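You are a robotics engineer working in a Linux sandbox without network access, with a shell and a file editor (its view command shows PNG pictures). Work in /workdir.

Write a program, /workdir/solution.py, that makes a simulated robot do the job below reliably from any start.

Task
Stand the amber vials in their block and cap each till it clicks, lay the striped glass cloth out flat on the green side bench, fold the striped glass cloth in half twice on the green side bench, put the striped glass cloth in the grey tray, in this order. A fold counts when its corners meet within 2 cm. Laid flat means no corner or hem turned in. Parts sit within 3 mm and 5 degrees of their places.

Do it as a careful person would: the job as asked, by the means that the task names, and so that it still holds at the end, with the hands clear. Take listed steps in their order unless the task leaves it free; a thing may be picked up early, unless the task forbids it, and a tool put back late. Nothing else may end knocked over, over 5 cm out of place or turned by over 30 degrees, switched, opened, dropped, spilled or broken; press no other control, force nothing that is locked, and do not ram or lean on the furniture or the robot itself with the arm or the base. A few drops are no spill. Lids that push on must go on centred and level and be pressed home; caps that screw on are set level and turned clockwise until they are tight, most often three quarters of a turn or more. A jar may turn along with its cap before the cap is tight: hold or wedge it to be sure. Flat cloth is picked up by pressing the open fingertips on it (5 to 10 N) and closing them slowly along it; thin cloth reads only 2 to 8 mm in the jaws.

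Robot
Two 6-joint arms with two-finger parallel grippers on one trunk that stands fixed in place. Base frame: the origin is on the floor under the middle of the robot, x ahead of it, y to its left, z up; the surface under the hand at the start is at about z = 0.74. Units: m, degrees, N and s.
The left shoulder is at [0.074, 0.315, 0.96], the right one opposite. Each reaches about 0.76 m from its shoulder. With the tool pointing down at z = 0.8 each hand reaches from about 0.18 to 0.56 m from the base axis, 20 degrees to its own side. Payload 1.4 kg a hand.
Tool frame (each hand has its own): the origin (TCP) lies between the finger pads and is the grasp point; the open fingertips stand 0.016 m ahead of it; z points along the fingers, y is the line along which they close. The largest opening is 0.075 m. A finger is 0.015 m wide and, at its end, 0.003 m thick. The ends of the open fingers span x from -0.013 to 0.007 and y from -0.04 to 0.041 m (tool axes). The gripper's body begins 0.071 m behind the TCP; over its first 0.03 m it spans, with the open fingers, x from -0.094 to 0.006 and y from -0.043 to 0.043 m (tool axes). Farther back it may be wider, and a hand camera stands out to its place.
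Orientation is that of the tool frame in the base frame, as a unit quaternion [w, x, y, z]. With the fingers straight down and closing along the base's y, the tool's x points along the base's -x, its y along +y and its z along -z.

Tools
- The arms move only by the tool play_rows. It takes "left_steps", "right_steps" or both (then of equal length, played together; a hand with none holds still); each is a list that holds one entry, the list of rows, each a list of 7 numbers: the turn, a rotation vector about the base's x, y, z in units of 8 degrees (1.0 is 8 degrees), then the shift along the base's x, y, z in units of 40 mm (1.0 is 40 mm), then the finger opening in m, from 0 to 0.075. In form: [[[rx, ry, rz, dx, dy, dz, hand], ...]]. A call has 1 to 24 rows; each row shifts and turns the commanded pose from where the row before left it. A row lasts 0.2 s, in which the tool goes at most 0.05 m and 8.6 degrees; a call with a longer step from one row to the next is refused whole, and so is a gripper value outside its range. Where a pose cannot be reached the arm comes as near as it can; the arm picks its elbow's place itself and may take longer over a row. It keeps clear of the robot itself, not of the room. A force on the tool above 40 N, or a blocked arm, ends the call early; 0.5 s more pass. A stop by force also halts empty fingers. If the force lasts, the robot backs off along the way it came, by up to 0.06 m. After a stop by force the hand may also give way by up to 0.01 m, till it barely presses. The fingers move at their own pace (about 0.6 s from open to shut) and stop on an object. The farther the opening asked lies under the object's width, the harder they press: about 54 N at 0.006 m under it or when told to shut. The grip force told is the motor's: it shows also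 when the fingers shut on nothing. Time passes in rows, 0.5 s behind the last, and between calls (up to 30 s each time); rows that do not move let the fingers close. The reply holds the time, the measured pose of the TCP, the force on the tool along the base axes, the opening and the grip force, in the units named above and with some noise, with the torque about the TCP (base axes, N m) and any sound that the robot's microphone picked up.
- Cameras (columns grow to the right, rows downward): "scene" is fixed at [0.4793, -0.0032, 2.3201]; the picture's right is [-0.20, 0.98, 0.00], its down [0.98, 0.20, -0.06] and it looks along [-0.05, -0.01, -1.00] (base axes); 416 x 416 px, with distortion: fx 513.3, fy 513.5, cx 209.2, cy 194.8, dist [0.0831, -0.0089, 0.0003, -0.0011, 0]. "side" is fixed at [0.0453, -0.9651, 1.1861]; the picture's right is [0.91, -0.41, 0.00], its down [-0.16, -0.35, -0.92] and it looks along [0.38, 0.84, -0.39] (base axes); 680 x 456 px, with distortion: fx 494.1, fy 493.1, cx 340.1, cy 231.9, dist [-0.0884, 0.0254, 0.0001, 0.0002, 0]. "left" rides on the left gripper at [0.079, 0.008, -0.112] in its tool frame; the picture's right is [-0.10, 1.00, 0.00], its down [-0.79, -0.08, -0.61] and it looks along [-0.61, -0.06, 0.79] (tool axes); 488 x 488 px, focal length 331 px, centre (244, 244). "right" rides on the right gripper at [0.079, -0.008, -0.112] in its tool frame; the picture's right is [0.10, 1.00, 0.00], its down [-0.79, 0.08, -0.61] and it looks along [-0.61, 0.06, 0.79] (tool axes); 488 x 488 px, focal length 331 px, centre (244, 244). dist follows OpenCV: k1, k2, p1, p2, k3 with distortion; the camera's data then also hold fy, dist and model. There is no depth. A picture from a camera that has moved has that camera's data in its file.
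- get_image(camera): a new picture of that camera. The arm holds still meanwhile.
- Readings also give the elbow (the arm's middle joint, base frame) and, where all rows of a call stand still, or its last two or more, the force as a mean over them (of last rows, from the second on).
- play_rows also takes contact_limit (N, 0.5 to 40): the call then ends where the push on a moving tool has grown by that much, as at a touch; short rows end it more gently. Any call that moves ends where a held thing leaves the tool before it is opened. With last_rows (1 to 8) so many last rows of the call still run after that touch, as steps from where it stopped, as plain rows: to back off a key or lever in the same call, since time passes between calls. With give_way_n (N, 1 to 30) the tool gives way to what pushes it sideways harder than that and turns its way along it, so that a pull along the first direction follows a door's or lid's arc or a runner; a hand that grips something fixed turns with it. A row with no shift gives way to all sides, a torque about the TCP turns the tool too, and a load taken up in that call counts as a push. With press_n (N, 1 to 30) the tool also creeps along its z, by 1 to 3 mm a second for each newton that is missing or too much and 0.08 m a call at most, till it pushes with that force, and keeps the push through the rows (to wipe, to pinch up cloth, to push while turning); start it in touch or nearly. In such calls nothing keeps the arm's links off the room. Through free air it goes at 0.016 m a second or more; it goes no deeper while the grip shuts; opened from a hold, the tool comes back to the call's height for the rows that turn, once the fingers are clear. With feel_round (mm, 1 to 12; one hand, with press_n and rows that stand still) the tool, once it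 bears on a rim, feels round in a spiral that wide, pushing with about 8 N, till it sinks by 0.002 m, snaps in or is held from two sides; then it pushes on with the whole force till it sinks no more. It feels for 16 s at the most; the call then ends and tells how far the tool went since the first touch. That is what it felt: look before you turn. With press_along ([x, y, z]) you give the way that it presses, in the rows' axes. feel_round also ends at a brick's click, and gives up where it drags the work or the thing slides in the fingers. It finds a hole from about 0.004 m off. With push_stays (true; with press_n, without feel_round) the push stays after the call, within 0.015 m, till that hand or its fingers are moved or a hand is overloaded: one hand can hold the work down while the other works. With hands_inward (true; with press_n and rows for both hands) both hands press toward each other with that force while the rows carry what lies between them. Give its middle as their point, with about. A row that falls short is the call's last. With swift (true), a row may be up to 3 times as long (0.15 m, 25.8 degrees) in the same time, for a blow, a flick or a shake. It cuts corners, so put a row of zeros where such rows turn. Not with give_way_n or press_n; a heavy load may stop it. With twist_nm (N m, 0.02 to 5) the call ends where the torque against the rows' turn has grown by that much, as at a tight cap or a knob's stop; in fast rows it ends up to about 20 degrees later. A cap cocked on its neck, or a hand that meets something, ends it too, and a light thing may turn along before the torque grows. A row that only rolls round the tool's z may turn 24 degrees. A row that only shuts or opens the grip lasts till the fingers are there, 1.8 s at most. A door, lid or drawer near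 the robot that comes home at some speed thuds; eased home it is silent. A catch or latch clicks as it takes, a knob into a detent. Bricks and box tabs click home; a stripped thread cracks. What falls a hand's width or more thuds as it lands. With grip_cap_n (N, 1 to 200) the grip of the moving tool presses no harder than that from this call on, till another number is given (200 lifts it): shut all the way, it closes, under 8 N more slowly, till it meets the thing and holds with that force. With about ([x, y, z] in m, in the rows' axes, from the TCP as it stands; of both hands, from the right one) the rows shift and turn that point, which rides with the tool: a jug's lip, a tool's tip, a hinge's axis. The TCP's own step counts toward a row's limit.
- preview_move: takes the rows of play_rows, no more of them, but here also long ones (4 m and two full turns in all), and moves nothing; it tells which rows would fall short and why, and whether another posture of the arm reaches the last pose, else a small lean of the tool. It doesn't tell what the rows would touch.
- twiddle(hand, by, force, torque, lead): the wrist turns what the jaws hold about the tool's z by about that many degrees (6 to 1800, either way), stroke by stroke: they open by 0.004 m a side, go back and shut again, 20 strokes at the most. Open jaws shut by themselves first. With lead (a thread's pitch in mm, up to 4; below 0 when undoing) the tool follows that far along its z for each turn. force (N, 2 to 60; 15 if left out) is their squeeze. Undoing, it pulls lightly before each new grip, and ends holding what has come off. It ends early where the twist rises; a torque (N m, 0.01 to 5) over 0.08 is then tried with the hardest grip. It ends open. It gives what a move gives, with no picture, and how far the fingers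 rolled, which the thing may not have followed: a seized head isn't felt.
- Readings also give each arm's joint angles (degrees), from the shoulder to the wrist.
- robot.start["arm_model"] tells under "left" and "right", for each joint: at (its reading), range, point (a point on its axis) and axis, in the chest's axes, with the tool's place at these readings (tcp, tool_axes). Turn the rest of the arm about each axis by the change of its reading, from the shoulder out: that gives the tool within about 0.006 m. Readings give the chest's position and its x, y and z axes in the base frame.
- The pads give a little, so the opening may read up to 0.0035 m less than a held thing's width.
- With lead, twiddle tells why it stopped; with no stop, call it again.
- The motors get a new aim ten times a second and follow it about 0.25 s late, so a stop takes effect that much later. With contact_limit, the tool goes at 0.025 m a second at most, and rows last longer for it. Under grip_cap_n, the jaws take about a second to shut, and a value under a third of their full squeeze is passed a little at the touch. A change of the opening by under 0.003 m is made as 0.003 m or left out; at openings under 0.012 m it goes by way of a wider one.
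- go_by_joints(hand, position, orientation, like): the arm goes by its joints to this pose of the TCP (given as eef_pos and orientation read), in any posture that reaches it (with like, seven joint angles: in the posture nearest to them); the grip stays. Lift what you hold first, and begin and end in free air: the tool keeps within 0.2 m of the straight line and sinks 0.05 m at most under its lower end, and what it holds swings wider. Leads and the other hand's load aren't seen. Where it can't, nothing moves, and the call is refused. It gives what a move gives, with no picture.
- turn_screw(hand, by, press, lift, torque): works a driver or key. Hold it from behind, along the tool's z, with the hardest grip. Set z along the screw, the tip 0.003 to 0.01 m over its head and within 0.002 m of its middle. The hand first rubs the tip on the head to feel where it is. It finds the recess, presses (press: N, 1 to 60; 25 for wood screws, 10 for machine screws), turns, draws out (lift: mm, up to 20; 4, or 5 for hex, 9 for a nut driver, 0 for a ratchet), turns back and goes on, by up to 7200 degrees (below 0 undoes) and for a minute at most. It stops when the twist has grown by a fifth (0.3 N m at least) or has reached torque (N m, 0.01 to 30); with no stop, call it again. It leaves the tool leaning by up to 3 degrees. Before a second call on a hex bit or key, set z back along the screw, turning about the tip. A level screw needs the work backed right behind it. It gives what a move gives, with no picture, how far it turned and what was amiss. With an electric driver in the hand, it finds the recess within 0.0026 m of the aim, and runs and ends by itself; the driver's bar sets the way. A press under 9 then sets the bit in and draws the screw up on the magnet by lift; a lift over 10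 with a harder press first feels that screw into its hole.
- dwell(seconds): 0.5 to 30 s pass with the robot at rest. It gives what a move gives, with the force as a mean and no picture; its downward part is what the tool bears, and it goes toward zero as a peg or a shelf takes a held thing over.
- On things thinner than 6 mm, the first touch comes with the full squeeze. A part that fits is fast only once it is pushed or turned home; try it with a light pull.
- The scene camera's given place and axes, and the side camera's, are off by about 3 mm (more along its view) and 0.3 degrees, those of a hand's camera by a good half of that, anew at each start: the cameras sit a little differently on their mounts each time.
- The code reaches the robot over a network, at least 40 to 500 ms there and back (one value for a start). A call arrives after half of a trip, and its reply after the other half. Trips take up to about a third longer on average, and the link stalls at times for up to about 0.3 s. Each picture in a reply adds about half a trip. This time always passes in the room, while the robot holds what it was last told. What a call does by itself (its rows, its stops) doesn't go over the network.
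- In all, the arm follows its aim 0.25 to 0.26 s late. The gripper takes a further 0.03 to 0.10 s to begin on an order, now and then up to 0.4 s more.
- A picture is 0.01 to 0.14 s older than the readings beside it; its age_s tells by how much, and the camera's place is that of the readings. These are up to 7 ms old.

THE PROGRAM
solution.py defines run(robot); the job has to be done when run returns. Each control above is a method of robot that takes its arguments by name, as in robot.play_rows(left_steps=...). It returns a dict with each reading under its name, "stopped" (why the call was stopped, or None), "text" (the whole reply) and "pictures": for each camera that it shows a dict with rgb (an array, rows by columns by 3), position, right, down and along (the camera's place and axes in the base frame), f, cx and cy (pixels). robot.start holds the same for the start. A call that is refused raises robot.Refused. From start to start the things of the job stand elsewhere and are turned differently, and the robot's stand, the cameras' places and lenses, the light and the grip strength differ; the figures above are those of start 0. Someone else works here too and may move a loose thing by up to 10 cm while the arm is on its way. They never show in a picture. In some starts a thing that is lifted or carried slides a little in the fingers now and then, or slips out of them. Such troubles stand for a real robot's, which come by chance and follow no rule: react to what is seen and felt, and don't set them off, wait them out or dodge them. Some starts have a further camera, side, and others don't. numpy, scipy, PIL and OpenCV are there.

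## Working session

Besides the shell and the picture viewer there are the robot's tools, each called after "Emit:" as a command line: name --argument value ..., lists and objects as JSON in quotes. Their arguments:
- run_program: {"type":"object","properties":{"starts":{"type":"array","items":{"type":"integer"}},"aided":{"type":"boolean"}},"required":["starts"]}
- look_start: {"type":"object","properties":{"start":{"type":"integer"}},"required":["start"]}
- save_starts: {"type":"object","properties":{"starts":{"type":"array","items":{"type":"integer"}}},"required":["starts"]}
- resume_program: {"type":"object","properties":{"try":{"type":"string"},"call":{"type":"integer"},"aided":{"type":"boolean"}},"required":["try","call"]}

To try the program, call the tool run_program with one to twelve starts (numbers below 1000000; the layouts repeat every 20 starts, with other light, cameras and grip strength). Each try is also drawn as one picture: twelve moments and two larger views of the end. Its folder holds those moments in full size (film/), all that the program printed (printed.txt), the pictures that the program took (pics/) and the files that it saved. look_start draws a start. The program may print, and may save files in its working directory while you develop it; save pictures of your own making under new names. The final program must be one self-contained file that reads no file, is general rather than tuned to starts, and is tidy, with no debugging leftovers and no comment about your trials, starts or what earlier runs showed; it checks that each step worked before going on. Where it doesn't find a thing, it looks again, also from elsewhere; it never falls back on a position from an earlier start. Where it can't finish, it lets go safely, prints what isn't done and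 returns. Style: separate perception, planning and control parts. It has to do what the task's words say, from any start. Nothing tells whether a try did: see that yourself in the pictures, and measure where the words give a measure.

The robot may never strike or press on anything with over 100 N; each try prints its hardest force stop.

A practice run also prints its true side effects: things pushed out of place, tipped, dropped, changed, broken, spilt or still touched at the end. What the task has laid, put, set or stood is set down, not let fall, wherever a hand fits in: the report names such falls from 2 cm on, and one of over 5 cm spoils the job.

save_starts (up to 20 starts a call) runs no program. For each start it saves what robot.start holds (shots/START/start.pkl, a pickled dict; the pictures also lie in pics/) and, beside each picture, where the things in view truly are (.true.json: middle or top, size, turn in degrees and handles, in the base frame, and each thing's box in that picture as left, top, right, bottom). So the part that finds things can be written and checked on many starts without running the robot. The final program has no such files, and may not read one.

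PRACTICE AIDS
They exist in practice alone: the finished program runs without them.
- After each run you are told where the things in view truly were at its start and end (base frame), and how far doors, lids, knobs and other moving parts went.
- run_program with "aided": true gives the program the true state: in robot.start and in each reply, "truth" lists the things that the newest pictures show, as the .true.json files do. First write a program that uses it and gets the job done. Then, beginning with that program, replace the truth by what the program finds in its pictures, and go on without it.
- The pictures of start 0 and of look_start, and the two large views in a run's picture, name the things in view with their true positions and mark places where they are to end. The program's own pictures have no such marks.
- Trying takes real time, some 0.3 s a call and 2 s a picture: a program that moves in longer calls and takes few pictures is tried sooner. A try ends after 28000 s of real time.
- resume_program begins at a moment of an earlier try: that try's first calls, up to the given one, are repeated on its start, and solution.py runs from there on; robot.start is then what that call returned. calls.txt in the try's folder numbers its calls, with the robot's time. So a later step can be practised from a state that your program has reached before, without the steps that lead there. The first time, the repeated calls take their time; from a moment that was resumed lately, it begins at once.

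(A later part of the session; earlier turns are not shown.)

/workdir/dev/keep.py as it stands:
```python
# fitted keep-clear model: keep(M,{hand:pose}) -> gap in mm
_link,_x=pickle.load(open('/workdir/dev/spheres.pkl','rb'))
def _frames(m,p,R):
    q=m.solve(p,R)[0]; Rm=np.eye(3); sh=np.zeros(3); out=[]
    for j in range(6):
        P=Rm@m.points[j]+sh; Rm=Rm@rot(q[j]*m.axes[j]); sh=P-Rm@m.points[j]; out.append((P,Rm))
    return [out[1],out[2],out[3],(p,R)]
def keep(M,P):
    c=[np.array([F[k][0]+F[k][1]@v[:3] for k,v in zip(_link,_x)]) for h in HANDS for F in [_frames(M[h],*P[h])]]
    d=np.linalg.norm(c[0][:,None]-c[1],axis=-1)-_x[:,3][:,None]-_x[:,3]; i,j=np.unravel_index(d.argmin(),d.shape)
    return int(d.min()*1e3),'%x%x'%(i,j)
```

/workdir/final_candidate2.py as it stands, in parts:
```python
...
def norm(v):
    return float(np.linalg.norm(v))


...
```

Emit:
run_program --starts '[620,640,632]' --aided true

```text
start 620: the program ran to its end; ended at 408 s after 265 calls; force stops 0; side effects: none; picture: runs/043_start620/film.png
truly, at the start (base frame, m): amber vial middle [0.515, 0.42, 0.766], turned 52.0 degrees; amber vial middle [0.289, 0.198, 0.766], turned 8.0 degrees; amber vial middle [0.665, 0.475, 0.766], turned -99.0 degrees; amber vial middle [0.597, 0.507, 0.766], turned 42.0 degrees; white snap cap middle [0.367, 0.4, 0.746], turned 42.0 degrees; white snap cap middle [0.497, 0.167, 0.746], turned -69.0 degrees; white snap cap middle [0.316, 0.267, 0.746], turned 51.0 degrees; white snap cap middle [0.392, 0.197, 0.746], turned -103.0 degrees; striped glass cloth middle [0.489, -0.044, 0.763], its own corners [[0.587, -0.025, 0.741], [0.57, -0.131, 0.741], [0.483, -0.042, 0.785], [0.416, 0.075, 0.742]], 23%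 lying open; green side bench top [0.542, 0.01, 0.74], turned -90.0 degrees; grey tray top [0.472, -0.409, 0.744], turned -94.0 degrees; long vial block middle [0.442, 0.38, 0.751], turned -90.0 degrees
truly, at the end (base frame, m): amber vial middle [0.442, 0.359, 0.772], turned 55.0 degrees; amber vial middle [0.442, 0.317, 0.772], turned 34.0 degrees; amber vial middle [0.442, 0.443, 0.772], turned -87.0 degrees; amber vial middle [0.441, 0.401, 0.772], turned 60.0 degrees; white snap cap middle [0.442, 0.359, 0.795], turned 23.0 degrees; white snap cap middle [0.442, 0.443, 0.795], turned -51.0 degrees; white snap cap middle [0.442, 0.317, 0.795], turned 59.0 degrees; white snap cap middle [0.441, 0.401, 0.795], turned -85.0 degrees; striped glass cloth middle [0.489, -0.044, 0.763], its own corners [[0.587, -0.025, 0.741], [0.57, -0.131, 0.741], [0.483, -0.042, 0.785], [0.416, 0.075, 0.742]], 23% lying open; green side bench top [0.542, 0.01, 0.74], turned -90.0 degrees; grey tray top [0.472, -0.409, 0.744], turned -94.0 degrees; long vial block middle [0.442, 0.38, 0.751], turned -90.0 degrees; grey tray middle [0.472, -0.409, 0.755], turned -94.0 degrees
A step did not work: the vial has moved
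All is done.

start 640: the program ran to its end; ended at 297 s after 245 calls; force stops 0; side effects: none; picture: runs/043_start640/film.png
truly, at the start (base frame, m): amber vial middle [0.515, 0.42, 0.766], turned 52.0 degrees; amber vial middle [0.289, 0.198, 0.766], turned 8.0 degrees; amber vial middle [0.665, 0.475, 0.766], turned -99.0 degrees; amber vial middle [0.597, 0.507, 0.766], turned 42.0 degrees; white snap cap middle [0.367, 0.4, 0.746], turned 42.0 degrees; white snap cap middle [0.497, 0.167, 0.746], turned -69.0 degrees; white snap cap middle [0.316, 0.267, 0.746], turned 51.0 degrees; white snap cap middle [0.392, 0.197, 0.746], turned -103.0 degrees; striped glass cloth middle [0.489, -0.044, 0.763], its own corners [[0.587, -0.025, 0.741], [0.57, -0.131, 0.741], [0.483, -0.042, 0.785], [0.416, 0.075, 0.742]], 23% lying open; green side bench top [0.542, 0.01, 0.74], turned -90.0 degrees; grey tray top [0.472, -0.409, 0.744], turned -94.0 degrees; long vial block middle [0.442, 0.38, 0.751], turned -90.0 degrees
truly, at the end (base frame, m): amber vial middle [0.443, 0.359, 0.772], turned 107.0 degrees; amber vial middle [0.443, 0.317, 0.772], turned 32.0 degrees; amber vial middle [0.443, 0.443, 0.772], turned -99.0 degrees; amber vial middle [0.442, 0.401, 0.772], turned 61.0 degrees; white snap cap middle [0.443, 0.359, 0.795], turned 23.0 degrees; white snap cap middle [0.443, 0.443, 0.795], turned -11.0 degrees; white snap cap middle [0.443, 0.317, 0.795], turned 59.0 degrees; white snap cap middle [0.442, 0.401, 0.795], turned -85.0 degrees; striped glass cloth middle [0.489, -0.044, 0.763], its own corners [[0.587, -0.025, 0.741], [0.57, -0.131, 0.741], [0.483, -0.042, 0.785], [0.416, 0.075, 0.742]], 23% lying open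; green side bench top [0.542, 0.01, 0.74], turned -90.0 degrees; grey tray top [0.472, -0.409, 0.744], turned -94.0 degrees; long vial block middle [0.442, 0.38, 0.751], turned -90.0 degrees; grey tray middle [0.472, -0.409, 0.755], turned -94.0 degrees
All is done.

start 632: the program ran to its end; ended at 397 s after 283 calls; force stops 0; side effects: none; picture: runs/043_start632/film.png
truly, at the start (base frame, m): amber vial middle [0.562, 0.374, 0.766], turned 141.0 degrees; amber vial middle [0.47, 0.171, 0.766], turned -125.0 degrees; amber vial middle [0.309, 0.223, 0.766], turned -84.0 degrees; amber vial middle [0.293, 0.307, 0.766], turned -162.0 degrees; white snap cap middle [0.688, 0.231, 0.746], turned -58.0 degrees; white snap cap middle [0.242, 0.369, 0.746], turned -106.0 degrees; white snap cap middle [0.322, 0.433, 0.746], turned -73.0 degrees; white snap cap middle [0.498, 0.063, 0.746], turned -158.0 degrees; striped glass cloth middle [0.445, -0.11, 0.76], its own corners [[0.547, -0.074, 0.741], [0.54, -0.182, 0.741], [0.395, -0.083, 0.779], [0.31, 0.013, 0.745]], 26% lying open; green side bench top [0.492, -0.04, 0.74], turned -90.0 degrees; grey tray top [0.493, -0.378, 0.744], turned -93.0 degrees; long vial block middle [0.392, 0.33, 0.751], turned -90.0 degrees; grey tray middle [0.493, -0.378, 0.755], turned -93.0 degrees
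truly, at the end (base frame, m): amber vial middle [0.391, 0.394, 0.772], turned 123.0 degrees; amber vial middle [0.392, 0.351, 0.772], turned -108.0 degrees; amber vial middle [0.391, 0.309, 0.772], turned -27.0 degrees; amber vial middle [0.393, 0.268, 0.772], turned -165.0 degrees; white snap cap middle [0.391, 0.394, 0.795], turned -52.0 degrees; white snap cap middle [0.393, 0.268, 0.795], turned -104.0 degrees; white snap cap middle [0.391, 0.309, 0.795], turned -121.0 degrees; white snap cap middle [0.392, 0.351, 0.795], turned -129.0 degrees; striped glass cloth middle [0.445, -0.11, 0.76], its own corners [[0.547, -0.074, 0.741], [0.54, -0.182, 0.741], [0.395, -0.083, 0.779], [0.31, 0.013, 0.745]], 26% lying open; green side bench top [0.492, -0.04, 0.74], turned -90.0 degrees; grey tray top [0.493, -0.378, 0.744], turned -93.0 degrees; long vial block middle [0.392, 0.33, 0.751], turned -90.0 degrees; grey tray middle [0.493, -0.378, 0.755], turned -93.0 degrees
A step did not work: the fingers did not get round the cap
A step did not work: the cap was not made out where it stood
A step did not work: the cap has moved
All is done.
```

```bash
cd /workdir; cp final_candidate2.py solution.py; python3 -m py_compile solution.py
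```

```text
(no output)
```

```bash
cd /workdir; cmp solution.py final_candidate2.py && echo same; grep -nE "TIME_ALLOWED =|range\(18\)|kind_of_work in|\bopen\(|truth|note\(|dbg|import " solution.py; diff solution_040.py solution.py | grep -c '^[<>]'; tail -22 solution.py; (FINAL=/workdir/solution.py FOLDS=1 timeout 40 python3 dev/dry.py 8 2>&1 | tail -3)
python3 - <<'EOF'
import numpy as np
C={620:[[552,-475,764],[559,-475,758],[558,-478,756],[549,-458,750]],621:[[606,-458,748],[601,-450,757],[617,-450,747],[620,-454,749]],622:[[533,-426,749],[531,-421,750],[535,-412,745],[533,-418,748]],623:[[619,-584,745],[620,-588,746],[623,-578,756],[596,-598,749]],624:[[535,-546,748],[528,-537,750],[550,-538,745],[538,-542,748]],625:[[477,-512,755],[473,-501,758],[473,-512,747],[474,-514,756]],626:[[628,-443,750],[625,-439,745],[623,-439,759],[630,-440,752]],627:[[551,-567,750],[546,-564,745],[541,-557,764],[541,-562,763]],628:[[549,-241,745],[550,-242,747],[553,-239,751],[549,-236,760]],629:[[588,-630,745],[587,-631,747],[584,-631,759],[582,-619,765]],630:[[582,-264,748],[579,-261,750],[576,-260,745],[577,-265,747]],631:[[531,-550,747],[531,-552,749],[528,-550,757],[489,-476,750]]}
print({k:round(float(np.linalg.norm(np.array(v)[:,None]-np.array(v),axis=2).max()),1) for k,v in C.items()})
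EOF
```

```text
same
1:import copy
2:from functools import cached_property, partial
4:import cv2
5:import numpy as np
6:from scipy import ndimage
7:from scipy.optimize import least_squares
8:from scipy.spatial.transform import Rotation
2219:            for _ in range(18):
2313:    TIME_ALLOWED = 2400.0
2688:    for kind_of_work in (VialWork, ClothWork):
45
            self.tips.part()
        attempt(self.lay_aside)
        if self.tips.shut_hands():
            self.tips.release(*self.tips.shut_hands())


# =====================================================================================================
# The whole job
# =====================================================================================================

def run(robot):
    place = Workplace(robot)
    if not attempt(place.calibrate):
        print("Not done: the whole job.")
        return
    undone = []
    for kind_of_work in (VialWork, ClothWork):
        work = kind_of_work(place)
        attempt(work.run, recover=work.recover)
        undone += work.undone()
    attempt(Fingertips(place.arms).park, *HANDS)
    print("Not done: %s." % "; ".join(undone) if undone else "All is done.")
8 edge 0.19 mid 0.02  room 34s g352 t258 l20 | f1 34s g213 t251 l29 | f2 37s g176 t189@:0/3 l84 | brush 40s g176 t189@:0/3 l56 | stow 60s g176 t187@:2/10 l58 | lookt 18s g390 t303 l24 | room2 20s g376 t266 l7 | back 31s g359 t348 l21 
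{620: 22.7, 621: 21.0, 622: 14.7, 623: 34.3, 624: 22.6, 625: 15.6, 626: 14.1, 627: 20.9, 628: 15.8, 629: 23.6, 630: 7.8, 631: 86.8}
```

View /workdir/runs/040_start626/film.png

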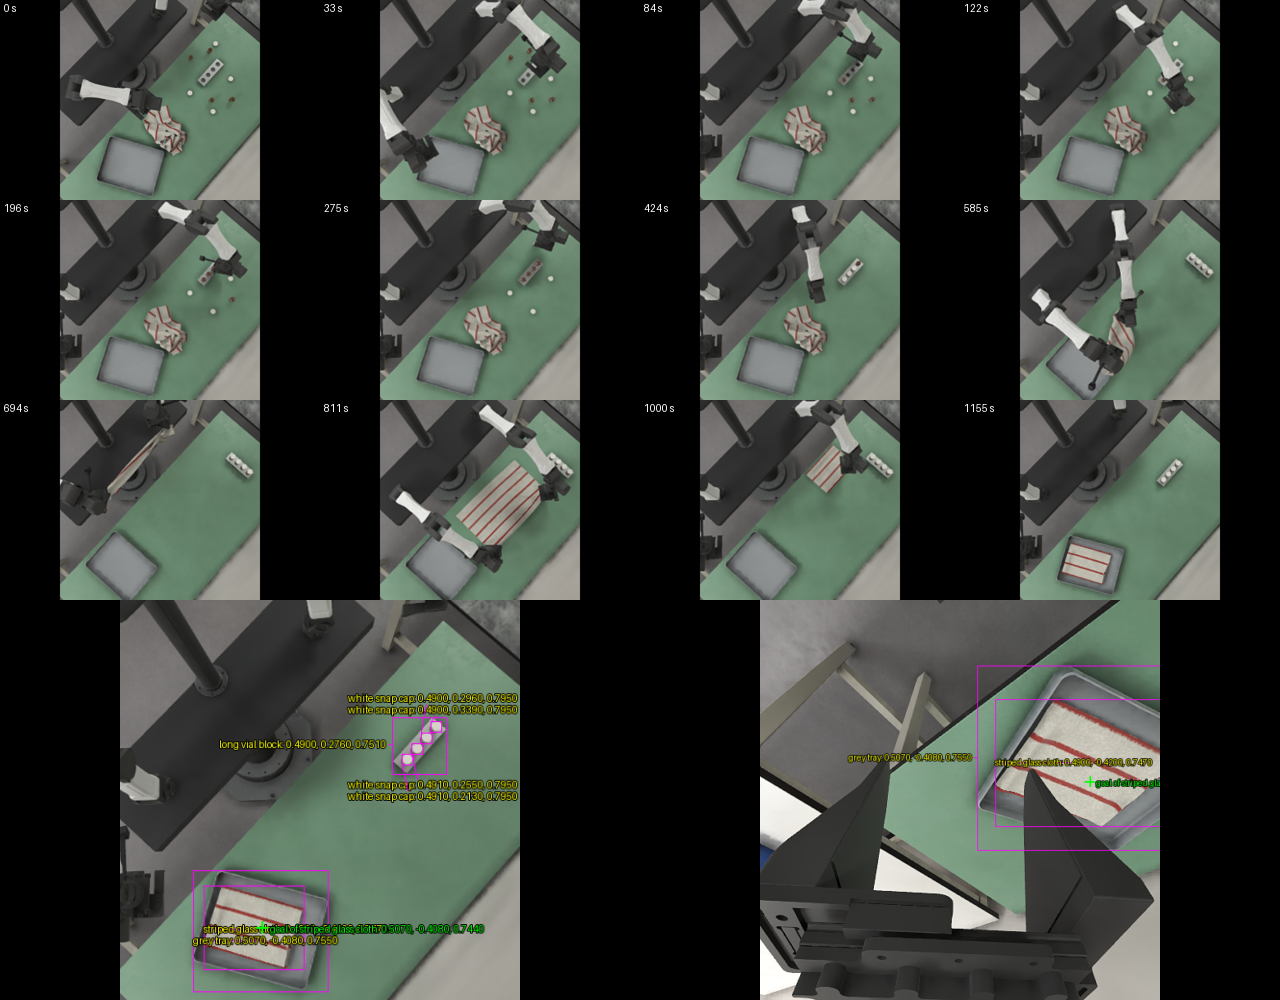

